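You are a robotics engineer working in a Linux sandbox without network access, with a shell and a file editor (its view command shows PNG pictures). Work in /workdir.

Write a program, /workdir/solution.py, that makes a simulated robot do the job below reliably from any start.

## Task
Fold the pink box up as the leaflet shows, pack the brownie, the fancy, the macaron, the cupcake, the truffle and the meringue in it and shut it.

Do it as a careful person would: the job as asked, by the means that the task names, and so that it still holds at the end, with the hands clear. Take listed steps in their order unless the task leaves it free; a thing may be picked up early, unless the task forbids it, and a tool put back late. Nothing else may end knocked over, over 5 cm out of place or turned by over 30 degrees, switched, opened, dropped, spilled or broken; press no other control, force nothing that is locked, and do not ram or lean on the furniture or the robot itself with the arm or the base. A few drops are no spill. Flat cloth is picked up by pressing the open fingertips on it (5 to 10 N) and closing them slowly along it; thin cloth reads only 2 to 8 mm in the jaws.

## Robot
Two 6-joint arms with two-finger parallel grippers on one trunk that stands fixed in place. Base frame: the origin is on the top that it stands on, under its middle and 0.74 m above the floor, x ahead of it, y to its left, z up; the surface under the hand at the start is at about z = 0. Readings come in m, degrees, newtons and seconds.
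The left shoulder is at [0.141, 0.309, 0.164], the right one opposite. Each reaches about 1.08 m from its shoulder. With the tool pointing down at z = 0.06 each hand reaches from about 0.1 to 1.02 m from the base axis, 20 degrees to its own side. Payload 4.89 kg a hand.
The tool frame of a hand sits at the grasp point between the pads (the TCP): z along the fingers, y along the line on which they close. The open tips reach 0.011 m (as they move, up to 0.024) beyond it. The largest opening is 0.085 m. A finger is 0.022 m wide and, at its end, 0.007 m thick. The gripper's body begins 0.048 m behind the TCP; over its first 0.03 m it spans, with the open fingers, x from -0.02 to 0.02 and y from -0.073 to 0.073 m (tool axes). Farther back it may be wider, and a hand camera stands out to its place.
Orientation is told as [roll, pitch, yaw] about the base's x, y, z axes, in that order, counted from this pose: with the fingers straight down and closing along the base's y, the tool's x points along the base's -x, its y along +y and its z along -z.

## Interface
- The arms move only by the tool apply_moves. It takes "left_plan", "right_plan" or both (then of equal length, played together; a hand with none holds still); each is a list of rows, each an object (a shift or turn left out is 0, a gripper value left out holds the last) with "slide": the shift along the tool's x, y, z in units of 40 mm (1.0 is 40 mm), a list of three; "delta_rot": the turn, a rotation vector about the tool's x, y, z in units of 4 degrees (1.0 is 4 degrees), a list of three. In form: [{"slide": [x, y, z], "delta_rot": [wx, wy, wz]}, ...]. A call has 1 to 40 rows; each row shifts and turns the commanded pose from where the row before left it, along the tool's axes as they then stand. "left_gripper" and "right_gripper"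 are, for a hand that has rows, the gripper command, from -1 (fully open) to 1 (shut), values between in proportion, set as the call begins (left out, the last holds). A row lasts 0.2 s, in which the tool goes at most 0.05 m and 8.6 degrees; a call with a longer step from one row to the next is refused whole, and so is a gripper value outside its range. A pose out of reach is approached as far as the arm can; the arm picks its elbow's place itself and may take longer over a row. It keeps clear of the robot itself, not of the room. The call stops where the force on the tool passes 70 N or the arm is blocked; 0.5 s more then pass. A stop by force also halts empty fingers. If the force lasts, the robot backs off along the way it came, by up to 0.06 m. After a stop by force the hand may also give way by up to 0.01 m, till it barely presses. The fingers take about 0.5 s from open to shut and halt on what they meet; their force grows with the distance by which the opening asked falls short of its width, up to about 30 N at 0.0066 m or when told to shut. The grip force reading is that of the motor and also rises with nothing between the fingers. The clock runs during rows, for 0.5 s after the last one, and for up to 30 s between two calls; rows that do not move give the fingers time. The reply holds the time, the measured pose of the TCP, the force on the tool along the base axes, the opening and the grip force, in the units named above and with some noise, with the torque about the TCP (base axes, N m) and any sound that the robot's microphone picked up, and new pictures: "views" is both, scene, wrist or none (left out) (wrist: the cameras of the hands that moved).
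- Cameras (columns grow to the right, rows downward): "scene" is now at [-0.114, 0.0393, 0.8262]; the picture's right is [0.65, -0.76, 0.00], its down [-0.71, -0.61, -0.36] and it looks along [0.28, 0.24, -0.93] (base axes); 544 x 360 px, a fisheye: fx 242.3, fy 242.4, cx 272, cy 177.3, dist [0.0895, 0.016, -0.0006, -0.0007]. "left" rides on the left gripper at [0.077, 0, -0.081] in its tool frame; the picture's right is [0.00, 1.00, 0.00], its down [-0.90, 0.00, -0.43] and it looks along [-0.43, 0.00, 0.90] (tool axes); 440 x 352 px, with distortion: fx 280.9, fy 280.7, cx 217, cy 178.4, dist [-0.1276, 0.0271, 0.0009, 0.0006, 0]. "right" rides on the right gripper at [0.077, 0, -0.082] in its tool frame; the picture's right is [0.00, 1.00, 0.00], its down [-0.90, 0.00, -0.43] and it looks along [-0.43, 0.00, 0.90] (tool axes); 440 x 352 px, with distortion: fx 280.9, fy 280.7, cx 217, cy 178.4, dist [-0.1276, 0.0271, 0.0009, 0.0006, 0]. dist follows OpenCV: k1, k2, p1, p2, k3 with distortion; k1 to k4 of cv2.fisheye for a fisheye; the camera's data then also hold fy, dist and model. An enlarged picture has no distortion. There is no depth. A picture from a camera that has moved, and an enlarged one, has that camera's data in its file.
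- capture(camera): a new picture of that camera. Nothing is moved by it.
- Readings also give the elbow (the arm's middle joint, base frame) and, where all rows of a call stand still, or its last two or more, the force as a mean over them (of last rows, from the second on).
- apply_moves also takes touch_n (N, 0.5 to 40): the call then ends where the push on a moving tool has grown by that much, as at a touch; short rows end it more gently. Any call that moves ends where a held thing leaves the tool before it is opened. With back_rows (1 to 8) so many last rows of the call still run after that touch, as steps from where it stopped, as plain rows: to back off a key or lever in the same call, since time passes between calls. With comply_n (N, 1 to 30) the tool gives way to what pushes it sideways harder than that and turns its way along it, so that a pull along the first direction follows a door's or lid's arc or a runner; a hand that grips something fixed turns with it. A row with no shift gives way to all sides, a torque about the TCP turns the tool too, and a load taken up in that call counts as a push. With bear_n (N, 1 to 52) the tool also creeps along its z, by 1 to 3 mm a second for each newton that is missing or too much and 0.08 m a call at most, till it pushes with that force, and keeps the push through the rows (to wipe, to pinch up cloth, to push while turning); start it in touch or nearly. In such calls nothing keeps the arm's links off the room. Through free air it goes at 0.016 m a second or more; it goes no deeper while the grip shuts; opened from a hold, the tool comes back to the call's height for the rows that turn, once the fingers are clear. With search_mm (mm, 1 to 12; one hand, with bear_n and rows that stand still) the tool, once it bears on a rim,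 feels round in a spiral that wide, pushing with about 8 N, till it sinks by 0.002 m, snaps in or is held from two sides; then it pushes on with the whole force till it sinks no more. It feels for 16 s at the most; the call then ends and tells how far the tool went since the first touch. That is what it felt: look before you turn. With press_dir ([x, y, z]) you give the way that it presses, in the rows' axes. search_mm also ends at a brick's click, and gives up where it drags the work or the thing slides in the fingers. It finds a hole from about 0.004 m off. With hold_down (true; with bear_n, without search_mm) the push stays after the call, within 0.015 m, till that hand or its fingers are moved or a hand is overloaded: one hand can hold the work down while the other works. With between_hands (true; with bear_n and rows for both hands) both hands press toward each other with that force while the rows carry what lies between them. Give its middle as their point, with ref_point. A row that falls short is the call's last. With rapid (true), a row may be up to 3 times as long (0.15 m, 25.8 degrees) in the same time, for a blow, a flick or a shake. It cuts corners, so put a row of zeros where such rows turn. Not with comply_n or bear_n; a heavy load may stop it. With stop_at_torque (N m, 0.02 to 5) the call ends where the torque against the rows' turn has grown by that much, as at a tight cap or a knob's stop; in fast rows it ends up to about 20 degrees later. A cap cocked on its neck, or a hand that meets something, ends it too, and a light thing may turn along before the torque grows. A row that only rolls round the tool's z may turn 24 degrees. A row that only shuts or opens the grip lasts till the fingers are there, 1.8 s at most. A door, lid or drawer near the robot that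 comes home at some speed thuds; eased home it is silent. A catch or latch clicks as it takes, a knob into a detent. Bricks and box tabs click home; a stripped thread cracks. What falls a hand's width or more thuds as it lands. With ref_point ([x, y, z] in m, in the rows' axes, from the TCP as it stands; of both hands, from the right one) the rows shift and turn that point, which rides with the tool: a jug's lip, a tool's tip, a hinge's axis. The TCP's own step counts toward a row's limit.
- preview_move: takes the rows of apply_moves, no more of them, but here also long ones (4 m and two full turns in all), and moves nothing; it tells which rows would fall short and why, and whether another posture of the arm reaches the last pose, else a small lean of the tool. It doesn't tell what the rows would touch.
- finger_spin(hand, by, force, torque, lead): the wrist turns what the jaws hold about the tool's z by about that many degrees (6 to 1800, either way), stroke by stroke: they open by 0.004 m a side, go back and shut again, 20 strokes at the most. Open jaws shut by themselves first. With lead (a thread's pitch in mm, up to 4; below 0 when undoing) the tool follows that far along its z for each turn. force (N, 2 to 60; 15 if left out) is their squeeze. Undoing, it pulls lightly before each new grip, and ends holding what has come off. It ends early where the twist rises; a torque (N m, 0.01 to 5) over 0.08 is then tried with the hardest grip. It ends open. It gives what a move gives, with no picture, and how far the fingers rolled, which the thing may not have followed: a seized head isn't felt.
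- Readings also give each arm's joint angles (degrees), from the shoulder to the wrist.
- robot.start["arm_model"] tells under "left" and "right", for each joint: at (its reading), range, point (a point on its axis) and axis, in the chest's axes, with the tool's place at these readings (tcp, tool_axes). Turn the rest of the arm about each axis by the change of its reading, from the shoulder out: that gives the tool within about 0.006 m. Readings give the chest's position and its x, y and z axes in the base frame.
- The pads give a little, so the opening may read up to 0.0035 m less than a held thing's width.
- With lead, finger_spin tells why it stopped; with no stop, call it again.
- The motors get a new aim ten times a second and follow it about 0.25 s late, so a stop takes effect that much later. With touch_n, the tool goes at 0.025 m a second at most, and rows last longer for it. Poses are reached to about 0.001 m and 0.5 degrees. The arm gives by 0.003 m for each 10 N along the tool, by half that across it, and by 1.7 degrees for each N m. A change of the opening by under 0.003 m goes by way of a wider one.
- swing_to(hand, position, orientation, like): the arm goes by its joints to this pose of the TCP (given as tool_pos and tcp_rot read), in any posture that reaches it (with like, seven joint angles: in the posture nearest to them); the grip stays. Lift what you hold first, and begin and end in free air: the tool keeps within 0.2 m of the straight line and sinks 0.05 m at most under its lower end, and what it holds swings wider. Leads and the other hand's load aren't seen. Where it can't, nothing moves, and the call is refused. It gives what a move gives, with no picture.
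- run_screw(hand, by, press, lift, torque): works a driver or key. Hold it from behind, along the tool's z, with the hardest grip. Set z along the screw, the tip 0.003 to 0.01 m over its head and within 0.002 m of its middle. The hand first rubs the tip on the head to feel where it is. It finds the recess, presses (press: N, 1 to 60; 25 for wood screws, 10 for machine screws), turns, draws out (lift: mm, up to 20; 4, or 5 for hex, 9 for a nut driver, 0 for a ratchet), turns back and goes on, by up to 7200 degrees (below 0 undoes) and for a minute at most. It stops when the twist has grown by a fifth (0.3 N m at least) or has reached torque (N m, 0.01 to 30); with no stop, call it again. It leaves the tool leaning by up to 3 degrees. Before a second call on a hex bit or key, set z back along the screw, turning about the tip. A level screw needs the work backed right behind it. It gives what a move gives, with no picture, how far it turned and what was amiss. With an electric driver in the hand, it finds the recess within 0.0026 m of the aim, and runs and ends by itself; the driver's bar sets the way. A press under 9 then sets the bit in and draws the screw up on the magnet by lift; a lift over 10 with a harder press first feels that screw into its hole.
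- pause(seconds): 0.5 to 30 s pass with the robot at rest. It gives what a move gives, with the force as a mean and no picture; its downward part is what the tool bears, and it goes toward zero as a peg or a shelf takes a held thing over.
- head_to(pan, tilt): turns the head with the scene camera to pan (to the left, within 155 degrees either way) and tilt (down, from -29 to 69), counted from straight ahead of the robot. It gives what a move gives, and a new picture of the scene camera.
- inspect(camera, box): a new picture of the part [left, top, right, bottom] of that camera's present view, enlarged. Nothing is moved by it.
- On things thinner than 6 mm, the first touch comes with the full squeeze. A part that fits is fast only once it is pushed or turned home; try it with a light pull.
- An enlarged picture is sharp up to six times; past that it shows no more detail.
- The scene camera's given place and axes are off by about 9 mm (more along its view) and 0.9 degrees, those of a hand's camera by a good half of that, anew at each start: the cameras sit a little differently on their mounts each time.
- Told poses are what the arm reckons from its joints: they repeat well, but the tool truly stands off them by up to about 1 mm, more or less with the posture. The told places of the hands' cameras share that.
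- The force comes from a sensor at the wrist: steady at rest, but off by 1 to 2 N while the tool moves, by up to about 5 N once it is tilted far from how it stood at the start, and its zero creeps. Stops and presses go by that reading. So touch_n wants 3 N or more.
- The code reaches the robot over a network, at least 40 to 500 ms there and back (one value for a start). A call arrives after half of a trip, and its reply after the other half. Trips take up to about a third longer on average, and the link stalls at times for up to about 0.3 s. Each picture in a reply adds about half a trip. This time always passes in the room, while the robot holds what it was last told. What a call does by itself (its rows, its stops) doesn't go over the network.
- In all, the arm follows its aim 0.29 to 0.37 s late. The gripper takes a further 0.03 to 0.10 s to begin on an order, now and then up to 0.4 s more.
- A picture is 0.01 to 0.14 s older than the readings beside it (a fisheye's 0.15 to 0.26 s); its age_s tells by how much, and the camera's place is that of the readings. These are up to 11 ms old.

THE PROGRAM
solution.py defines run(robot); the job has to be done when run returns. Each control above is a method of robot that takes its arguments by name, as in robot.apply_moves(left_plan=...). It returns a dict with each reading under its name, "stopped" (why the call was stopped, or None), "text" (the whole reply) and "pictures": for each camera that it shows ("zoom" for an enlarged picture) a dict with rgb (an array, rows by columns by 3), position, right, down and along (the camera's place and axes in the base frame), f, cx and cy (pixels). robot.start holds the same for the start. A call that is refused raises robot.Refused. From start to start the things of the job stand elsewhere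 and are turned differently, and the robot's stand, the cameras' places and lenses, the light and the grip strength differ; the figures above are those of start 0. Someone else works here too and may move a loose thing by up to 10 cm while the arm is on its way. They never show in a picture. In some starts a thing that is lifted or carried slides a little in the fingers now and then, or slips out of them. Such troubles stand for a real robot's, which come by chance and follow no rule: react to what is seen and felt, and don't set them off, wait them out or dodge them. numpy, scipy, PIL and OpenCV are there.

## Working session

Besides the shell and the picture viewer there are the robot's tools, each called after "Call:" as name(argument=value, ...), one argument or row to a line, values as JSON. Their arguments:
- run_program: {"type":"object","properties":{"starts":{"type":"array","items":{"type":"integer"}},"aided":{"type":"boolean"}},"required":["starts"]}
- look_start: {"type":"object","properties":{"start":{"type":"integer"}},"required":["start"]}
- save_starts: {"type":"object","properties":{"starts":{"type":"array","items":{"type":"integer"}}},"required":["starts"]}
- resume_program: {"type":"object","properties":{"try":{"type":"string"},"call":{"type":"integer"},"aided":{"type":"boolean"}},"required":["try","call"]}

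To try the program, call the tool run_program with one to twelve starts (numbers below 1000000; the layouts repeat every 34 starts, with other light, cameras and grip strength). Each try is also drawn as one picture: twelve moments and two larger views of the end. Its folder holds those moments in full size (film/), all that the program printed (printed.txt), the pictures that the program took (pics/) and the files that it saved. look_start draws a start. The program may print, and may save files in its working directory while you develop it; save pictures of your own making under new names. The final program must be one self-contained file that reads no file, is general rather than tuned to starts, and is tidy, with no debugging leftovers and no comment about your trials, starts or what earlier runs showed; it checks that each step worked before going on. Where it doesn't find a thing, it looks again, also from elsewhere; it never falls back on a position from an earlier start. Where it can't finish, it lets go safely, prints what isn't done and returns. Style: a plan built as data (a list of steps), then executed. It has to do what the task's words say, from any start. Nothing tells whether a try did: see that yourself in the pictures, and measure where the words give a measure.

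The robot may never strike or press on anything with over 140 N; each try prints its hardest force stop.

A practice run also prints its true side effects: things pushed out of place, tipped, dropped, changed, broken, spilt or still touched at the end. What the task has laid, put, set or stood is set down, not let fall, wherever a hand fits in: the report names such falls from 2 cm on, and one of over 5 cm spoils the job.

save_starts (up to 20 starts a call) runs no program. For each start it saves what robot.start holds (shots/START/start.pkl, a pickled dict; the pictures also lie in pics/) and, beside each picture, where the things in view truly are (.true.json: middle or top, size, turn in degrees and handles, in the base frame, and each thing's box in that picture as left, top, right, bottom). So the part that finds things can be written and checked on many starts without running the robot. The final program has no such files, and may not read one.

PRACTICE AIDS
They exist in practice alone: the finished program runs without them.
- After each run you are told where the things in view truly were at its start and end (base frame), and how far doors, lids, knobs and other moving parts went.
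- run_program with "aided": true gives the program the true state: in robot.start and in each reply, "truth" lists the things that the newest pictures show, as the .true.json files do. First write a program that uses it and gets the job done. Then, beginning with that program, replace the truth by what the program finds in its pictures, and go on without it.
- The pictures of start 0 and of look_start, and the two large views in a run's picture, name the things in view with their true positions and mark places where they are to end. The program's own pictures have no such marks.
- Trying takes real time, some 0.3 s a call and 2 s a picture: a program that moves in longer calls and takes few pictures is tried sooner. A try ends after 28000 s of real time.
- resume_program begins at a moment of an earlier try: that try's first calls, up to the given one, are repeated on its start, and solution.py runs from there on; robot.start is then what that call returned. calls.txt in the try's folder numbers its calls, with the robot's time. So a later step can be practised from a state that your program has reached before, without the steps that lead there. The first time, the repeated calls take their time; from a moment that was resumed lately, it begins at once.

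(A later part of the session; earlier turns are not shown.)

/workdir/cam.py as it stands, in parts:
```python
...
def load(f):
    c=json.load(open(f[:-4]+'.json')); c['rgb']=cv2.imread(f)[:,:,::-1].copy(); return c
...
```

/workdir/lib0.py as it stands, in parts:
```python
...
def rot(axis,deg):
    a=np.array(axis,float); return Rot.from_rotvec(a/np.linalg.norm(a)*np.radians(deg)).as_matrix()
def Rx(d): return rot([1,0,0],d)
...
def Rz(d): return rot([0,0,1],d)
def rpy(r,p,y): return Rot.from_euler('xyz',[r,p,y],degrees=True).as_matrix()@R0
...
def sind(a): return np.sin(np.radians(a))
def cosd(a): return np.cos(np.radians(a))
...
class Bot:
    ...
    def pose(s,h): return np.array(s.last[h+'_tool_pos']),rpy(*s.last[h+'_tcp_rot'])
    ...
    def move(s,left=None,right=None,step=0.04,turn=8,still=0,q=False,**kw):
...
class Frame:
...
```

```bash
cd /workdir; cat > arm.py <<'E'
import numpy as np
ARM_FOOT = np.array([0.06, -0.42, 0.164])
JOINT_RANGE = np.array([[-170, 170], [-95, 112], [2, 164], [-66, 273], [8, 170], [-175, 175.]])
def tip_reach(w): return np.sqrt(0.0575**2-(0.037-(0.0853-w)/2)**2)-0.033
NAMES=['base','shoulder','upper','elbow','fore','w1','w2','w3','body','palm','back','cam','linkA','linkB','fingA','fingB']
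RADII=np.array([.06,.06,.05,.055,.038,.04,.04,.04,.04,.022,.024,.024,.015,.015,.011,.011])
def hand_capsules(w):
    t=tip_reach(w); c=[[(0,0,-.18),(0,0,-.115)],[(0,-.02,-.07),(0,.02,-.07)],[(-.038,0,-.11),(-.038,0,-.095)],[(.082,-.005,-.1),(.082,.005,-.1)]]
    c+=[[(0,s*(w/2+.022),t-.054),(0,s*(.051+w*.12),-.065-w*.25)] for s in (1,-1)]
    c+=[[(0,s*(w/2+.004),t-.009),(0,s*(w/2+.007),t-.05)] for s in (1,-1)]
    return np.array(c)
def arm_shape(hand,p,R,w=0.):
    """joint angles (n,6), capsules (n,16,2,3), joint margin (n)"""
    p=np.atleast_2d(p).astype(float); R=np.asarray(R).reshape(-1,3,3)
    H=p[:,None,None]+np.einsum('nij,cej->ncei',R,hand_capsules(w))
    m=np.array([1,-1,1.]) if hand=='left' else np.ones(3)
    p=p*m; x=R[:,:,0]*m; z=R[:,:,2]*m
    w3=p-.242*z-ARM_FOOT; r=np.hypot(w3[:,0],w3[:,1])
    a=np.arctan2(w3[:,1],w3[:,0])-np.arcsin(np.minimum(.134/r,1))
    fw=np.stack([np.cos(a),np.sin(a),0*a],1); lat=np.stack([-np.sin(a),np.cos(a),0*a],1); up=np.array([0,0,1.])
    dot=lambda u,v:(u*v).sum(-1)
    e=np.arcsin(np.clip(-dot(z,lat),-1,1)); th=np.arctan2(-dot(z,fw),-z[:,2])
    d=fw*np.cos(th)[:,None]-up*np.sin(th)[:,None]
    w2=w3-.1*d; w1=w2-.127*lat
    u,v=dot(w1,fw),w1[:,2]; c=np.clip((u*u+v*v-.425**2-.392**2)/(2*.425*.392),-1,1); q3=np.arccos(c)
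    q2=np.arctan2(u,v)-np.arctan2(.392*np.sin(q3),.425+.392*c)
    q6=np.arctan2(dot(x,np.cross(-z,d)),-dot(x,d))
    q=np.degrees(np.stack([a,q2,q3,q2+q3-th,e+np.pi/2,q6],1))
    ua=fw*np.sin(q2)[:,None]+up*np.cos(q2)[:,None]; el=.425*ua; fa=(w1-el-.007*lat)/.392
    o=0*fw
    C=np.stack([np.stack(s,1) for s in ((o-.1*up,o+.02*up),(.038*lat,.158*lat),(.138*lat,.138*lat+.4*ua),(el+.027*lat,el+.147*lat),(el+.007*lat,w1),(w1-.02*lat,w1+.12*lat),(w2-.01*d,w3+.01*d),(w3-.02*z,w3+.06*z))],1)
    C=(C+ARM_FOOT)*m
    mar=np.minimum(q-JOINT_RANGE[:,0],JOINT_RANGE[:,1]-q).min(1); mar[r<.16]=-1
    return q,np.concatenate([C,H],1),mar
def seg_dist(A,B):
    p,q=A[...,0,:],B[...,0,:]; d1=A[...,1,:]-p; d2=B[...,1,:]-q; r=p-q
    dot=lambda u,v:np.einsum('...i,...i->...',u,v)
    a,e,f,c,b=dot(d1,d1),dot(d2,d2),dot(d2,r),dot(d1,r),dot(d1,d2)
    s=np.clip((b*f-c*e)/(a*e-b*b+1e-14),0,1); t=np.clip((b*s+f)/e,0,1); s=np.clip((b*t-c)/a,0,1)
    v=r+s[...,None]*d1-t[...,None]*d2
    return np.sqrt(dot(v,v))
MAST=np.array([[(0,0,-.01),(0,0,.04)],[(-.06,0,.09),(.045,0,.09)],[(0,0,.1),(-.1,0,.85)]]); MAST_R=np.array([.052,.03,.02])
def gaps(A,ra,B,rb):
    return seg_dist(A[...,:,None,:,:],B[...,None,:,:,:])-ra[:,None]-rb[None,:]
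def own_gaps(C):
    g=gaps(C[:,5:],RADII[5:],C[:,:5],RADII[:5]); g[:,:3,4]=1; return g
E
python3 - <<'E'
import sys; sys.path.insert(0,'/workdir')
from arm import *; import kin
np.set_printoptions(precision=3,suppress=True)
for h,q in (('left',[59.7, 7.0, 0.0, 94.9, 81.7, 69.9, -18.2]),('right',[-79.2, -23.9, 0.0, 100.6, 56.8, 110.0, -49.2])):
    f=kin.fk(h,q); print(arm_shape(h,f['tcp'],f['R'])[0])
E
cat > e1.py <<'E'
import re
def run(robot):
    b=Bot(robot); rng=np.random.default_rng(0); data=[]
    def rnd(t): 
        a=rng.uniform(0,360); return rot([cosd(a),sind(a),0],rng.uniform(0,t))
    def probe(h,n,lo,hi,y0):
        o='left' if h=='right' else 'right'; O=arm_shape(o,*b.pose(o))[1]; k=0
        while k<n:
            tgt=(rng.uniform(lo,hi),rnd(45)@rpy(0,0,y0+rng.uniform(-150,150)))
            _,P=rows_to(*b.cmd[h],[tgt],step=.004,turn=1)
            q,C,m=arm_shape(h,np.array([x[0] for x in P]),np.array([x[1] for x in P]))
            g=np.minimum.reduce([gaps(C,RADII,O,RADII).min((1,2)),gaps(C,RADII,MAST,MAST_R).min((1,2)),own_gaps(C).min((1,2))])
            if g.min()>-0.0 or g[0]<.06: continue
            i=np.argmax(g<.06); j=np.argmax(g<0)
            if m[:j].min()<2: continue
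            idx=np.unique(np.linspace(i,min(len(P)-1,j+3),24).astype(int))
            W=[P[i//3],P[2*i//3]]+[P[t] for t in idx]
            rows,P2=rows_to(*b.cmd[h],W,step=1,turn=170)
            t=robot.preview_move(**{h+'_plan':rows})['text']; k+=1
            data.append((h,b.pose(o),P2,t))
    b.move(left=[([.35,.2,.2],rpy(0,0,-40))],right=[([.4,-.1,.35],rpy(0,0,0)),([.22,-.15,.06],rpy(0,15,0))],left_gripper=1,right_gripper=1)
    probe('left',45,[0,-.3,.03],[.28,-.05,.1],-60)
    b.move(right=[([.2,-.13,.05],Rx(15)@rpy(0,0,90))])
    probe('left',35,[0.05,-.25,.03],[.28,-.05,.1],-60)
    b.move(right=[([.3,-.08,.15],rpy(0,0,40))],left=[([.45,.35,.3],rpy(0,0,-40))])
    probe('right',45,[-.05,-.35,.03],[.28,.05,.1],50)
    pickle.dump(data,open('probe.pkl','wb'))
E
cat lib0.py arm.py e1.py > solution.py
```

```text
[[ 59.7   7.   94.9  81.7  69.9 -18.2]]
[[-79.2 -23.9 100.6  56.8 110.  -49.2]]
```

Call:
run_program(
  starts=[3],
)

```text
start 3: the program crashed; ended at 4 s after 1 calls; force stops 0; side effects: none; picture: runs/017_start3/film.png
truly, at the start (base frame, m): pink box middle [0.152, -0.25, 0.001], turned 178.0 degrees; brownie middle [0.348, 0.095, 0.011], turned -62.0 degrees; pink box inside top [0.152, -0.251, 0.002], turned 178.0 degrees; fancy middle [0.019, 0.157, 0.012], turned -146.0 degrees; macaron middle [0.381, 0.004, 0.012], turned 34.0 degrees; cupcake middle [0.42, 0.401, 0.018], turned -161.0 degrees; meringue middle [0.462, 0.159, 0.016], turned -152.0 degrees; leaflet middle [0.443, -0.281, 0.133], turned -104.0 degrees; plug middle [0.25, 0.34, 0.014], turned -168.0 degrees; pink box left front ear middle [0.283, -0.149, 0.001], turned to -0.0 degrees (shut 90.0, open 0.0); pink box left side middle [0.279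, -0.255, 0.001], turned to 0.0 degrees (shut 90.0, open 0.0)
truly, at the end (base frame, m): pink box middle [0.152, -0.25, 0.001], turned 178.0 degrees; brownie middle [0.348, 0.095, 0.011], turned -62.0 degrees; pink box inside top [0.152, -0.251, 0.002], turned 178.0 degrees; fancy middle [0.019, 0.157, 0.012], turned -146.0 degrees; macaron middle [0.381, 0.004, 0.012], turned 34.0 degrees; cupcake middle [0.42, 0.401, 0.018], turned -161.0 degrees; truffle middle [0.148, 0.302, 0.013], turned -97.0 degrees; meringue middle [0.462, 0.159, 0.016], turned -152.0 degrees; pink box left front ear middle [0.283, -0.149, 0.001], turned to -0.0 degrees (shut 90.0, open 0.0); pink box front wall middle [0.156, -0.144, 0.001], turned to -0.0 degrees (shut 90.0, open 0.0); pink box wall top middle [0.158, -0.116, 0.001], turned to -0.0 degrees (shut 90.0, open 0.0); pink box inner wall middle [0.159, -0.088, 0.001], turned to -0.0 degrees (shut 90.0, open 0.0); pink box left side middle [0.279, -0.255, 0.001], turned to 0.0 degrees (shut 90.0, open 0.0); pink box right front ear middle [0.03, -0.138, 0.001], turned to -0.0 degrees (shut 90.0, open 0.0); pink box left back ear middle [0.274, -0.36, 0.001], turned to 0.0 degrees (shut 90.0, open 0.0); pink box right side middle [0.025, -0.244, 0.001], turned to 0.0 degrees (shut 90.0, open 0.0)
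truly, parts that move: pink box left front ear turns from 90 (shut) to 0 (open) degrees: -0 at the start, -0 to -0 on the way, -0 at the end; pink box left side turns from 90 (shut) to 0 (open) degrees: 0 at the start, 0 to 0 on the way, 0 at the end; pink box front wall turns from 90 (shut) to 0 (open) degrees: -0 at the start, -0 to -0 on the way, -0 at the end; pink box wall top turns from 90 (shut) to 0 (open) degrees: -0 at the start, -0 to -0 on the way, -0 at the end; pink box inner wall turns from 90 (shut) to 0 (open) degrees: -0 at the start, -0 to -0 on the way, -0 at the end; pink box right front ear turns from 90 (shut) to 0 (open) degrees: -0 at the start, -0 to -0 on the way, -0 at the end; pink box left back ear turns from 90 (shut) to 0 (open) degrees: 0 at the start, 0 to 0 on the way, 0 at the end; pink box right side turns from 90 (shut) to 0 (open) degrees: 0 at the start, 0 to 0 on the way, 0 at the end
4 L e[-0.4 0.2 0.3] o0.0 F[-1.0,-0.6,-0.9] R e[ 0.1 -0.3 0.1] o0.0 F[0.4,-0.1,0.2] 
Traceback (most recent call last):
  File "solution.py", line 145, in run
    probe('left',45,[0,-.3,.03],[.28,-.05,.1],-60)
    ~~~~~^^^^^^^^^^^^^^^^^^^^^^^^^^^^^^^^^^^^^^^^^
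  File "solution.py", line 133, in probe
    _,P=rows_to(*b.cmd[h],[tgt],step=.004,turn=1)
        ^^^^^^^
NameError: name 'rows_to' is not defined
```

```bash
cd /workdir; cat > tmp/pr.py <<'E'
import sys; sys.path.insert(0,'/workdir')
from arm import *; import pickle,re,glob,collections
D=pickle.load(open(sorted(glob.glob('runs/*/probe.pkl'))[-1],'rb'))
res=collections.defaultdict(list)
for h,op,P,t in D:
    o='left' if h=='right' else 'right'; O=arm_shape(o,*op)[1]
    q,C,m=arm_shape(h,np.array([x[0] for x in P]),np.array([x[1] for x in P]))
    G={'other':(gaps(C,RADII,O,RADII),NAMES,NAMES),'mast':(gaps(C,RADII,MAST,MAST_R),NAMES,['foot','plate','pole']),'own':(own_gaps(C),NAMES[5:],NAMES)}
    mm=re.search(r'\(row (\d+): ([^;]*)',t)
    if mm: i=int(mm[1])-1; why=mm[2]
    else: i=np.argmin(np.minimum.reduce([g[0].min((1,2)) for g in G.values()])); why='free'
    k='other' if 'other' in why else min(G,key=lambda k:G[k][0][i].min()); g,a,b=G[k]; u,v=np.unravel_index(g[i].argmin(),g[i].shape)
    res[(why[-22:],k,a[u],b[v])].append(round(g[i].min()*1000))
for k in sorted(res): print(*k,sorted(res[k]))
E
python3 tmp/pr.py
```

```text
Traceback (most recent call last):
  File "/workdir/tmp/pr.py", line 3, in <module>
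    D=pickle.load(open(sorted(glob.glob('runs/*/probe.pkl'))[-1],'rb'))
                       ~~~~~~~~~~~~~~~~~~~~~~~~~~~~~~~~~~~~~^^^^
IndexError: list index out of range
```

```bash
cd /workdir; cat >> lib0.py <<'E'
def rows_to(p,R,ways,step=0.04,turn=8):
    rows=[];poses=[]
    for tp,tR in ways:
        tp=np.array(tp,float)
        k=int(max(1,np.ceil(np.linalg.norm(tp-p)/step),np.ceil(np.degrees(Rot.from_matrix(R.T@tR).magnitude())/turn)))
        d=(tp-p)/k; w=Rot.from_matrix(R.T@tR).as_rotvec()/k; dR=Rot.from_rotvec(w).as_matrix()
        for j in range(k):
            rows.append({'slide':(R.T@d/0.04).tolist(),'delta_rot':(np.degrees(w)/4).tolist()})
            R=R@dR; p=p+d; poses.append((p,R))
    return rows,poses
E
cat lib0.py arm.py e1.py > solution.py
```

```text
(no output)
```

Call:
run_program(
  starts=[3],
  aided=true,
)

```text
start 3: the program ran to its end; ended at 26 s after 128 calls; force stops 0; side effects: none; picture: runs/018_start3/film.png
truly, at the start (base frame, m): pink box middle [0.152, -0.25, 0.001], turned 178.0 degrees; brownie middle [0.348, 0.095, 0.011], turned -62.0 degrees; pink box inside top [0.152, -0.251, 0.002], turned 178.0 degrees; fancy middle [0.019, 0.157, 0.012], turned -146.0 degrees; macaron middle [0.381, 0.004, 0.012], turned 34.0 degrees; cupcake middle [0.42, 0.401, 0.018], turned -161.0 degrees; meringue middle [0.462, 0.159, 0.016], turned -152.0 degrees; leaflet middle [0.443, -0.281, 0.133], turned -104.0 degrees; plug middle [0.25, 0.34, 0.014], turned -168.0 degrees; pink box left front ear middle [0.283, -0.149, 0.001], turned to -0.0 degrees (shut 90.0, open 0.0); pink box left side middle [0.279, -0.255, 0.001], turned to 0.0 degrees (shut 90.0, open 0.0)
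truly, at the end (base frame, m): pink box middle [0.152, -0.25, 0.001], turned 178.0 degrees; brownie middle [0.348, 0.095, 0.011], turned -62.0 degrees; pink box inside top [0.152, -0.251, 0.002], turned 178.0 degrees; fancy middle [0.019, 0.157, 0.012], turned -146.0 degrees; macaron middle [0.381, 0.004, 0.012], turned 34.0 degrees; cupcake middle [0.42, 0.401, 0.018], turned -161.0 degrees; meringue middle [0.462, 0.159, 0.016], turned -152.0 degrees; pink box left front ear middle [0.283, -0.149, 0.001], turned to -0.0 degrees (shut 90.0, open 0.0); pink box inner wall middle [0.159, -0.088, 0.001], turned to -0.0 degrees (shut 90.0, open 0.0); pink box wall top middle [0.158, -0.116, 0.001], turned to -0.0 degrees (shut 90.0, open 0.0); pink box front wall middle [0.156, -0.144, 0.001], turned to -0.0 degrees (shut 90.0, open 0.0); pink box left side middle [0.279, -0.255, 0.001], turned to 0.0 degrees (shut 90.0, open 0.0); leaflet middle [0.443, -0.281, 0.133], turned -104.0 degrees; pink box right front ear middle [0.03, -0.138, 0.001], turned to -0.0 degrees (shut 90.0, open 0.0); pink box left back ear middle [0.274, -0.36, 0.001], turned to 0.0 degrees (shut 90.0, open 0.0); pink box back wall middle [0.147, -0.355, 0.001], turned to -0.0 degrees (shut 90.0, open 0.0)
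truly, parts that move: pink box left front ear turns from 90 (shut) to 0 (open) degrees: -0 at the start, -0 to -0 on the way, -0 at the end; pink box left side turns from 90 (shut) to 0 (open) degrees: 0 at the start, 0 to 0 on the way, 0 at the end; pink box front wall turns from 90 (shut) to 0 (open) degrees: -0 at the start, -0 to -0 on the way, -0 at the end; pink box wall top turns from 90 (shut) to 0 (open) degrees: -0 at the start, -0 to -0 on the way, -0 at the end; pink box inner wall turns from 90 (shut) to 0 (open) degrees: -0 at the start, -0 to -0 on the way, -0 at the end; pink box right front ear turns from 90 (shut) to 0 (open) degrees: -0 at the start, -0 to -0 on the way, -0 at the end; pink box left back ear turns from 90 (shut) to 0 (open) degrees: 0 at the start, 0 to 0 on the way, 0 at the end; pink box right side turns from 90 (shut) to 0 (open) degrees: 0 at the start, 0 to 0 on the way, 0 at the end
4 L e[-0.4 0.2 0.3] o0.0 F[-1.0,-0.6,-0.9] R e[ 0.1 -0.3 0.1] o0.0 F[0.4,-0.1,0.2] B[0.152, -0.25, 0.001] -2 t0 
13 L F[0.2,-0.3,-1.0] R e[ 0. -0.2 0.2] o0.0 F[-0.8,0.6,0.0] B[0.152, -0.25, 0.001] -2 t0 
20 L e[-0.1 0.4 0.1] o0.0 F[-0.1,-1.1,-0.3] R e[ 0.3 -0.3 0.1] o0.0 F[-0.2,-0.1,-0.3] B[0.152, -0.25, 0.001] -2 t0
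```

```bash
cd /workdir; python3 tmp/pr.py
```

```text
 meet the robot's body mast back pole [-16, -13]
 meet the robot's body mast fingA foot [1]
 meet the robot's body own cam shoulder [-1, -1, 0, 1, 3, 3, 8, 9, 10, 11, 12, 12, 13, 14, 15, 15, 16, 22]
 meet the robot's body own linkA shoulder [13, 23, 26]
 meet the robot's body own linkB shoulder [22]
 meet the robot's body own w1 base [34]
free mast back plate [-5]
free mast cam pole [-13, -12, -11]
free mast fingA plate [-11, -5]
free mast fingB plate [-12]
free mast linkA plate [-12, -11, -10, -8, -3, -1]
free mast linkA pole [-2, -2]
free mast linkB plate [-9]
free mast linkB pole [-3]
free mast w2 pole [-23, -14, -13, -11, -11, -11]
free mast w3 pole [-20, -17]
free other back back [-13, -13, -12, -12, -11, -11, -10, -9, -8, -6, -2]
free other back body [-11, -10, -7, -7, -6, -5, -5]
free other back cam [-9]
free other body cam [-11]
free other cam back [-5]
free other cam body [-17, -16, -9, -8]
free other cam cam [-5, -1]
free other cam linkA [-5]
free other linkA back [-15, -10]
free other linkA body [-11, -7]
free other linkA cam [-16, -10]
free other linkA linkA [-11, -8]
free other linkB back [-14, -14, -13, -12, -12, -11, -10, -9, -8, -5, -2]
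free other linkB body [-12, -12, -11, -11, -9, -6]
free other linkB cam [-12, -5]
free other linkB linkA [-11]
free other linkB linkB [-12]
free other palm linkA [-8]
free other w2 w2 [-6]
free other w2 w3 [-9]
uld meet the other arm other back body [-6]
uld meet the other arm other body w2 [-11]
uld meet the other arm other w2 w2 [-18, -14, -13, -12]
uld meet the other arm other w2 w3 [-9, -9, -6, -6]
uld meet the other arm other w3 w2 [-13, -1, 1]
uld meet the other arm other w3 w3 [-6]
```

```bash
cd /workdir; sed -i 's/^RADII=.*/RADII=np.array([.075,.084,.055,.078,.042,.04,.04,.04,.04,.022,.024,.024,.015,.015,.011,.011])/' arm.py
cat > sur.py <<'E'
"""My own rough stand-in for the box and two floating hands (design aid only)."""
import numpy as np, mujoco, cv2
from scipy.spatial.transform import Rotation as Rot
import arm
R0=np.diag([-1.,1,-1]); TH=1.6
def mir(P): return [(-x,y) for x,y in P][::-1]
FE=[(103.5,77.3),(152.5,77.3),(152.5,116),(142,136),(103.5,136)]
BE=[(103.5,-78.5),(103.5,-137),(142,-137),(152.5,-118),(152.5,-78.5)]
WG=[(97.5,-138),(97.5,-279),(141.5,-263),(141.5,-186),(128,-159),(116,-146),(105,-140)]
def rc(x0,x1,y0,y1): return [(x0,y0),(x1,y0),(x1,y1),(x0,y1)]
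# name,parent,pivot,axis,poly,len
PARTS=[('base',None,(0,0),None,rc(-101,101,-80,79),0),
('left side','base',(101,0),(0,-1,0),rc(101,153.5,-78.5,77.3),156),('right side','base',(-101,0),(0,1,0),rc(-153.5,-101,-78.5,77.3),156),
('left front ear','left side',(127,77.3),(1,0,0),FE,49),('right front ear','right side',(-127,77.3),(1,0,0),mir(FE),49),
('left back ear','left side',(127,-78.3),(-1,0,0),BE,49),('right back ear','right side',(-127,-78.3),(-1,0,0),mir(BE),49),
('front wall','base',(0,79.3),(1,0,0),rc(-101,101,79.3,131.7),202),('wall top','front wall',(0,131.7),(1,0,0),rc(-99,99,131.7,135.9),200),
('inner wall','wall top',(0,135.9),(1,0,0),[(-99,135.9),(99,135.9),(96,186),(-96,186)],198),
('back wall','base',(0,-80),(-1,0,0),rc(-101,101,-132,-80),202),('lid','back wall',(0,-132),(-1,0,0),rc(-97.5,97.5,-284,-132),195),
('left lid wing','lid',(97.5,-208),(0,-1,0),WG,141),('right lid wing','lid',(-97.5,-208),(0,1,0),mir(WG),141),
('lid flap','lid',(0,-284),(-1,0,0),[(-93,-284),(-82,-328),(82,-328),(93,-284)],186)]
SWEETS={'brownie':('box',(.023,.017,.011),(75,42,35)),'fancy':('box',(.02,.02,.012),(225,200,120)),'macaron':('cylinder',(.0205,.0115),(160,195,140)),'cupcake':('cylinder',(.02,.0185),(230,160,190)),'truffle':('cylinder',(.0155,.0135),(80,40,30)),'meringue':('cylinder',(.02,.0155),(235,225,220))}
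def xml(box,mu,cc,sweets):
    A='';
    def body(n,pp):
        nonlocal A
        _,_,pv,ax,poly,L=[p for p in PARTS if p[0]==n][0]
        v=' '.join(f'{(x-pv[0])/1000} {(y-pv[1])/1000} {z*TH/2000}' for x,y in poly for z in (-1,1))
        A+=f'<mesh name="{n}" vertex="{v}"/>'
        if ax is None: s=f'<body name="{n}" pos="{box[0]} {box[1]} {TH/2000}" euler="0 0 {box[2]}"><freejoint/>'
        else: s=f'<body name="{n}" pos="{(pv[0]-pp[0])/1000} {(pv[1]-pp[1])/1000} 0"><joint name="{n}" axis="{ax[0]} {ax[1]} {ax[2]}" armature="2e-5" damping="{L*2e-5}" stiffness="1" range="-90 175" frictionloss="{L*2e-5}"/>'
        P=np.array(poly)-pv
        if len(poly)==4 and len(set(P[:,0]))==2: g=f'type="box" pos="{P[:,0].mean()/1000} {P[:,1].mean()/1000} 0" size="{np.ptp(P[:,0])/2000} {np.ptp(P[:,1])/2000} {TH/2000}"'
        else: g=f'type="mesh" mesh="{n}"'
        s+=f'<geom name="{n}" {g} density="250" friction="{cc}"/>'
        return s+''.join(body(p[0],pv) for p in PARTS if p[1]==n)+'</body>'
    b=body('base',None); H=''
    for h in ('left','right'):
        H+=f'<body name="{h}" gravcomp="1">'+''.join(f'<joint name="{h}{i}" type="slide" axis="{a}" stiffness="{k}" damping="250" armature="3"/>' for i,(a,k) in enumerate((('1 0 0',5000),('0 1 0',5000),('0 0 1',3000))))+f'<joint name="{h}r" type="ball" stiffness="150" damping="5" armature=".04"/>'
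        H+=f'<geom name="{h} body" type="box" size=".036 .036 .04" pos="0 0 -.145" mass=".01"/><geom name="{h} palm" type="box" size=".02 .04 .03" pos="0 0 -.08" mass=".01"/><geom name="{h} cam" type="box" size=".018 .02 .017" pos=".082 0 -.101" mass=".001"/><geom name="{h} back" type="box" size=".012 .016 .019" pos="-.043 0 -.104" mass=".001"/>'
        for s in (1,-1):
            H+=f'<body gravcomp="1"><joint name="{h}f{s}" type="slide" axis="0 {s} 0" stiffness="9000" damping="60" armature=".1"/><joint name="{h}z{s}" type="slide" axis="0 0 1" stiffness="40000" damping="300" armature=".5"/>'
            H+=f'<geom name="{h} pad{s}" type="box" size=".011 .0034 .019" pos="0 {s*.0034} -.019" mass=".02" friction="{mu}" priority="1"/><geom name="{h} plate{s}" type="box" size=".009 .003 .02" pos="0 {s*.0098} -.026" mass=".01"/>'
            H+=f'<geom name="{h} knuckle{s}" type="box" size=".015 .015 .009" pos="0 {s*.017} -.050" mass=".01"/><geom name="{h} link{s}" type="box" size=".018 .008 .024" pos="0 {s*.039} -.07" euler="{s*33} 0 0" mass=".01"/></body>'
        H+='</body>'
    S=''.join(f'<body name="{n}" pos="{p[0]} {p[1]} {SWEETS[n][1][-1]}" euler="0 0 {p[2]}"><freejoint/><geom name="{n}" type="{SWEETS[n][0]}" size="{" ".join(map(str,SWEETS[n][1]))}" mass=".02" friction=".6" condim="4"/></body>' for n,p in sweets.items())
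    return f'<mujoco><option timestep="0.002" cone="elliptic" impratio="10" integrator="implicitfast"/><default><geom solref=".004 1" solimp=".98 .999 .0005"/></default><asset>{A}</asset><worldbody><geom name="table" type="plane" size="1 1 1" friction=".55" priority="2"/>{b}{H}{S}</worldbody><equality><joint name="l1" joint1="front wall" polycoef="1.5708 0 0 0 0" active="false" solref=".004 1"/><joint name="l2" joint1="wall top" polycoef="1.5708 0 0 0 0" active="false" solref=".004 1" solimp=".99 .999 .001"/><joint name="l3" joint1="inner wall" polycoef="1.5708 0 0 0 0" active="false" solref=".004 1" solimp=".99 .999 .001"/></equality></mujoco>'
class Refused(Exception): pass
class Sur:
    Refused=Refused
    def __init__(s,box,mu=.7,cc=.4,sweets={},left=(.4,.4,.3),right=(.5,-.1,.3),keep=.55):
        s.m=m=mujoco.MjModel.from_xml_string(xml(box,mu,cc,sweets)); s.d=mujoco.MjData(m); s.keep=keep; s.sweets=sweets
        s.J=np.array([m.joint(p[0]).id for p in PARTS[1:]]); s.Q=m.jnt_qposadr[s.J]; s.L=np.array([p[5] for p in PARTS[1:]])/1000
        s.mx=np.zeros(len(s.J)); s.rest=np.zeros(len(s.J))
        s.cmd={'left':(np.array(left),R0),'right':(np.array(right),R0)}; s.w={'left':.085,'right':.085}; s.wc=dict(s.w); s.touch={}; s.film=[]; s.filming=0; s.sound=False; s.off={'left':np.zeros(3),'right':np.zeros(3)}
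        s.adr={h:(m.joint(h+'0').qposadr[0],[m.joint(f'{h}f{k}').qposadr[0] for k in (1,-1)]) for h in s.w}
        for h in s.cmd: s.aim(h,*s.cmd[h],jump=True)
        s.tick(10); s.start=s.reply()
    def set_angles(s,**a):
        for k,v in a.items():
            i=[''.join(w[0] for w in p[0].split()) for p in PARTS[1:]].index(k); s.mx[i]=v; s.rest[i]=s.keep*(v-12); s.d.qpos[s.Q[i]]=np.radians(s.rest[i])
    def aim(s,h,p,R,jump=False):
        a,f=s.adr[h]; q=np.zeros(4); mujoco.mju_mat2Quat(q,np.ascontiguousarray(R).ravel())
        for t in [s.m.qpos_spring]+([s.d.qpos] if jump else []):
            t[a:a+3]=p+s.off[h]; t[a+3:a+7]=q
            for k in f: t[k]=s.w[h]/2; t[k+1]=arm.tip_reach(max(s.opening(h) if not jump else s.w[h],0))
    def opening(s,h): return s.d.qpos[s.adr[h][1]].sum()
    def tick(s,n):
        a=np.degrees(s.d.qpos[s.Q]); s.mx=np.maximum(s.mx,np.abs(a)); el=np.maximum(12,s.mx-s.keep*(s.mx-12))
        s.rest=np.clip(s.rest,a-el,a+el); s.m.qpos_spring[s.Q]=np.radians(s.rest); s.m.jnt_stiffness[s.J]=s.L*(.38+.0015*s.mx)/np.radians(el)
        mujoco.mj_step(s.m,s.d,n)
        if not s.d.eq_active[0]:
            b=s.d.body('base'); w=s.d.body('inner wall'); t=b.xmat.reshape(3,3).T@(w.xpos+w.xmat.reshape(3,3)@[0,.052,0]-b.xpos)
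            if abs(t[1]-.0751)<.002 and abs(t[2])<.003: s.d.eq_active[:]=1; s.sound=True
    def pose(s,h):
        b=s.d.body(h); return b.xpos.copy()-s.off[h],b.xmat.reshape(3,3).copy()
    def force(s,h):
        a=s.adr[h][0]; v=s.m.joint(h+'0').dofadr[0]; return s.d.qfrc_constraint[v:v+3].copy()
    def run(s,A,Bp,T,touch=None):
        n=max(1,int(round(T/.01))); dR={h:Rot.from_rotvec(Rot.from_matrix(A[h][1].T@Bp[h][1]).as_rotvec()/n).as_matrix() for h in A}; R={h:A[h][1] for h in A}
        for i in range(n):
            for h in A:
                R[h]=R[h]@dR[h]; s.w[h]+=np.clip(max(s.wc[h],s.opening(h)-.0066)-s.w[h],-.0017,.0017)
                s.cmd[h]=(A[h][0]+(Bp[h][0]-A[h][0])*(i+1)/n,R[h]); s.aim(h,*s.cmd[h])
            s.tick(5)
            if touch and any(np.linalg.norm(s.force(h)-f)>touch[0] for h,f in touch[1].items()): return True
        for i,c in enumerate(s.d.contact):
            k=(s.m.geom(c.geom1).name,s.m.geom(c.geom2).name); f=np.zeros(6); mujoco.mj_contactForce(s.m,s.d,i,f); s.touch[k]=max(s.touch.get(k,0),f[0])
        if s.filming: s.film.append(s.polys())
    def apply_moves(s,left_plan=None,right_plan=None,left_gripper=None,right_gripper=None,views=None,touch_n=None,**k):
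        P={'left':left_plan,'right':right_plan}; stopped=None
        for h,g in (('left',left_gripper),('right',right_gripper)):
            if g is not None:
                assert P[h]; s.wc[h]=(1-g)/2*.085 if g<1 else -.005
        n=len(left_plan or right_plan); assert 1<=n<=40
        touch=(touch_n,{h:s.force(h) for h in P if P[h]}) if touch_n else None
        for i in range(n):
            A=dict(s.cmd); Bp=dict(A); T=.2
            for h in P:
                if P[h]:
                    d=np.array(P[h][i].get('slide',[0,0,0]))*.04; w=np.array(P[h][i].get('delta_rot',[0,0,0]))*4.
                    if np.linalg.norm(d)>.0501 or np.linalg.norm(w)>(24 if np.abs(d).max()+np.abs(w[:2]).max()<1e-9 else 8.601): raise Refused('step')
                    Bp[h]=(A[h][0]+A[h][1]@d,A[h][1]@Rot.from_rotvec(np.radians(w)).as_matrix())
                    if touch: T=max(T,np.linalg.norm(d)/.025)
            if s.run(A,Bp,T,touch): stopped='the force on the tool changed by as much as was asked'; break
            s.row_done()
            if max(np.linalg.norm(s.force(h)) for h in P)>70: stopped='force'; break
        s.run(dict(s.cmd),dict(s.cmd),.3); s.d.time+=.45
        return s.reply(stopped,views,[h for h in P if P[h]])
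    def row_done(s): pass
    def pause(s,seconds):
        s.run(dict(s.cmd),dict(s.cmd),.3); return s.reply()
    def reply(s,stopped=None,views=None,moved=()):
        r={'stopped':stopped,'text':'sound: a click' if s.sound else 'time_s','time_s':s.d.time,'pictures':{}}; s.sound=False
        for h in s.w:
            p,R=s.pose(h); r[h+'_tool_pos']=p.round(4).tolist(); r[h+'_tcp_rot']=Rot.from_matrix(R@R0).as_euler('xyz',degrees=True).round(1).tolist(); r[h+'_wrist_force']=s.force(h).round(1).tolist(); r[h+'_opening']=max(0,s.opening(h)); r[h+'_grasp_force']=max(0,(s.opening(h)-s.w[h])*4500)
        def thing(n,k):
            b=s.d.body(k); M=b.xmat.reshape(3,3)
            return {'name':n,'centre':b.xpos.round(3).tolist(),'yaw':np.degrees(np.arctan2(M[1,0],M[0,0]))+(180 if k=='base' else 0),'tilt':round(np.degrees(np.arccos(min(1,M[2,2]))))}
        r['truth']=[thing('pink box','base')]+[thing(n,n) for n in s.sweets]+[{'name':'pink box '+p[0],'now':np.degrees(s.d.qpos[q])} for p,q in zip(PARTS[1:],s.Q)]
        return r
    def polys(s):
        out=[]
        def prism(P,z0,z1,o,M,col):
            lo=np.array([(x,y,z0) for x,y in P])@M.T+o; hi=np.array([(x,y,z1) for x,y in P])@M.T+o
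            out.extend([(lo,col),(hi,col)]+[(np.array([lo[i-1],lo[i],hi[i],hi[i-1]]),col) for i in range(len(P))])
        for n,_,pv,_,poly,_ in PARTS:
            b=s.d.body(n); prism((np.array(poly)-pv)/1000,-TH/2000,TH/2000,b.xpos.copy(),b.xmat.reshape(3,3).copy(),n)
        for g in range(s.m.ngeom):
            n=s.m.geom(g).name; z=s.m.geom_size[g]; o=s.d.geom_xpos[g].copy(); M=s.d.geom_xmat[g].reshape(3,3).copy()
            if n in SWEETS and SWEETS[n][0]!='box': prism([(z[0]*np.cos(t),z[0]*np.sin(t)) for t in np.arange(16)*np.pi/8],-z[1],z[1],o,M,n)
            elif n!='table' and n not in [p[0] for p in PARTS]: prism(rc(-z[0],z[0],-z[1],z[1]),-z[2],z[2],o,M,n)
        return out
    def report(s):
        print('   contacts',{f'{a}|{b}':round(float(v),1) for (a,b),v in s.touch.items() if v>.3 and a!='table' and not ('pad' in a and 'pad' in b and a[0]==b[0])}); s.touch={}
def draw(polys,at,az,el,span=.3,size=300):
    a,e=np.radians([az,el]); z=-np.array([np.cos(a)*np.cos(e),np.sin(a)*np.cos(e),np.sin(e)]); x=np.array([-np.sin(a),np.cos(a),0]); y=np.cross(z,x)
    im=np.full((size,size,3),235,np.uint8); Z=np.full((size,size),1e9); U,V=np.meshgrid(np.arange(size),np.arange(size))
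    for P,n in polys:
        Q=(P-at)@np.array([x,y,z]).T*size/span+size/2; N=np.cross(Q[1]-Q[0],Q[2]-Q[1]); N/=np.linalg.norm(N)+1e-12
        if abs(N[2])<.02: continue
        m=np.zeros((size,size),np.uint8); pts=[(Q[:,:2]*16).astype(np.int32)]; cv2.fillPoly(m,pts,1,shift=4); cv2.polylines(m,pts,True,2,shift=4)
        k=np.nonzero(m); d=np.clip(Q[0,2]-(N[0]*(k[1]-Q[0,0])+N[1]*(k[0]-Q[0,1]))/N[2],Q[:,2].min(),Q[:,2].max()); ok=d<Z[k]; k=(k[0][ok],k[1][ok]); Z[k]=d[ok]
        col=np.array(SWEETS[n][2][::-1] if n in SWEETS else (90,200,255) if 'ear' in n else (230,160,220) if 'wing' in n or 'flap' in n or 'inner' in n else (170,150,240) if n in [p[0] for p in PARTS] else (150,120,100) if n[0]=='l' else (100,140,100))
        im[k]=(col*(.6+.4*abs(N@[.3,.4,.866])))[None]*np.where(m[k]==2,.6,1)[:,None]
    return im
def sheet(film,at,views,n=6,span=.3,out='tmp/m.png',size=260):
    idx=np.linspace(0,len(film)-1,n).astype(int)
    cv2.imwrite(out,np.vstack([np.hstack([draw(film[i],np.array(at),*v,span=span,size=size) for i in idx]) for v in views]))
E
cat > tmp/s1.py <<'E'
import sys; sys.path.insert(0,'/workdir')
from lib0 import *; import sur
S=sur.Sur((0,0,0),left=(0,.25,.2),right=(0,-.1,.2)); S.set_angles(ls=140,rs=140,lfe=160,rfe=160,lbe=160,rbe=160)
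b=Bot(S); B=Frame(0,0,0); t0=time.time()
T=(11,0,24.2); RF=Rz(90); RH=Rx(45)@Rz(90)
b.move(left=[B([0,193,30],RF,T),B([0,193,-.7],RF,T)],right=[B([0,-45,40],RH,T),B([0,-45,-2],RH,T)],left_gripper=1,right_gripper=1,step=.02)
S.filming=1
r=49
b.move(left=[B([0,135.9+r,-.7],RF,T)]+[B([0,135.9+r*cosd(a)-a*.01,r*sind(a)],RF,T) for a in range(5,61,5)],step=.01)
b.move(left=[B([0,195,40],RF,T),B([0,195,2],RF,T)])
R=Rx(-25)@RF
for y,z in ((175,10),(150,25),(125,45),(100,65),(80,80),(60,85),(45,75),(38,60),(38,45),(45,30),(55,20),(70,15)):
    b.move(left=[B([0,y,z],RF,T)],step=.01)
S.report(); print(time.time()-t0)
sur.sheet(S.film,(0,.09,.05),[(0,0),(-40,35)],span=.28)
E
python3 tmp/s1.py
```

```text
4 L e[-0.  0.  0.7] o0.0 F[0.0,0.0,2.1] R e[-0.  0.  3.5] o0.0 F[-0.0,0.2,10.5] B[0.0, -0.0, 0.001] -0 t0 ls=70 rs=70 lfe=81 rfe=81 lbe=81 rbe=81
7 L e[-0.  1.2 2.1] o0.0 F[0.0,5.8,6.1] R F[0.0,-1.6,10.5] B[-0.0, -0.001, 0.001] 0 t0 ls=70 rs=70 lfe=81 rfe=81 lbe=81 rbe=81 wt=12 iw=46
8 L e[-0.  0.  0.2] o0.0 F[0.0,0.0,0.0] R F[0.0,-1.4,10.5] B[-0.0, -0.001, 0.001] 0 t0 ls=70 rs=70 lfe=81 rfe=81 lbe=81 rbe=81 wt=1 iw=19
10 L e[-0.  2.6 1.9] o0.0 F[0.0,12.8,5.7] R F[-0.0,-4.7,10.4] B[0.0, -0.003, 0.001] 0 t0 ls=70 rs=70 lfe=81 rfe=81 lbe=81 rbe=81 wt=1 iw=26
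11 L e[-0.  0.6 0.5] o0.0 F[0.0,2.9,1.5] R F[0.0,-3.7,10.5] B[-0.0, -0.011, 0.001] -0 t0 ls=70 rs=70 lfe=81 rfe=81 lbe=81 rbe=81 wt=14 iw=45
13 L e[-0.  0.3 0.1] o0.0 F[-0.0,1.7,0.4] R F[0.0,-3.1,10.5] B[-0.0, -0.011, 0.001] -0 t0 ls=70 rs=70 lfe=81 rfe=81 lbe=81 rbe=81 fw=12 wt=30 iw=45
14 L e[-0.  0.4 0.4] o0.0 F[-0.0,2.0,1.2] R F[0.0,-2.7,10.5] B[-0.0, -0.011, 0.001] -0 t0 ls=70 rs=70 lfe=81 rfe=81 lbe=81 rbe=81 fw=37 wt=33 iw=42
16 L e[-0.  0.2 0. ] o0.0 F[-0.0,1.2,0.0] R F[0.0,-2.3,10.5] B[-0.0, -0.011, 0.001] -0 t0 ls=70 rs=70 lfe=81 rfe=81 lbe=81 rbe=81 fw=62 wt=23 iw=30
17 L e[-0.  0.2 0.1] o0.0 F[0.0,1.1,0.3] R F[-0.0,-2.0,10.5] B[-0.0, -0.011, 0.001] -0 t0 ls=70 rs=70 lfe=82 rfe=82 lbe=81 rbe=81 fw=71 wt=25 iw=33
18 L e[-0.  0.2 0.7] o0.0 F[-0.0,0.9,1.9] R F[-0.0,-1.8,10.5] B[-0.0, -0.011, 0.001] -0 t0 ls=71 rs=71 lfe=91 rfe=91 lbe=81 rbe=81 fw=77 wt=32 iw=41
19 L e[-0.  0.1 1.5] o0.0 F[-0.0,0.3,4.2] R F[-0.0,-1.6,10.5] B[-0.0, -0.011, 0.001] -0 t0 ls=81 rs=81 lfe=106 rfe=106 lbe=81 rbe=81 fw=78 wt=46 iw=48
20 L e[-0. -1.4 13.4] o0.0 F[-0.0,-7.1,40.0] R F[-0.0,-1.6,10.4] B[-0.0, -0.011, 0.001] 0 t0 ls=82 rs=82 lfe=109 rfe=109 lbe=81 rbe=81 fw=81 wt=31 iw=66
22 L e[-0. -4.7 27.2] o0.0 F[-0.0,-23.0,81.5] R F[-0.0,-3.0,10.3] B[-0.0, -0.011, 0.001] 0 t0 ls=82 rs=82 lfe=107 rfe=107 lbe=81 rbe=81 fw=79 wt=23 iw=76
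23 L e[ -0. -12.2 36.5] o0.0 F[0.0,-29.3,107.0] R F[-0.0,-4.9,10.2] B[-0.0, -0.011, 0.001] 0 t0 ls=83 rs=83 lfe=105 rfe=105 lbe=81 rbe=81 fw=78 wt=20 iw=80
23 L e[ -0. -22.1 41.2] o0.0 F[0.0,-31.7,130.8] R F[-0.0,-7.1,10.2] B[-0.0, -0.01, 0.001] 0 t0 ls=83 rs=83 lfe=100 rfe=100 lbe=80 rbe=80 fw=74 wt=19 iw=83
   contacts {'base|right pad1': 4.3, 'base|right pad-1': 4.3, 'left pad1|inner wall': 32.4, 'left pad-1|inner wall': 32.4, 'left front ear|inner wall': 104.3, 'right front ear|inner wall': 104.3, 'right link-1|left back ear': 32.1, 'right link1|right back ear': 32.1}
2.5405471324920654
```

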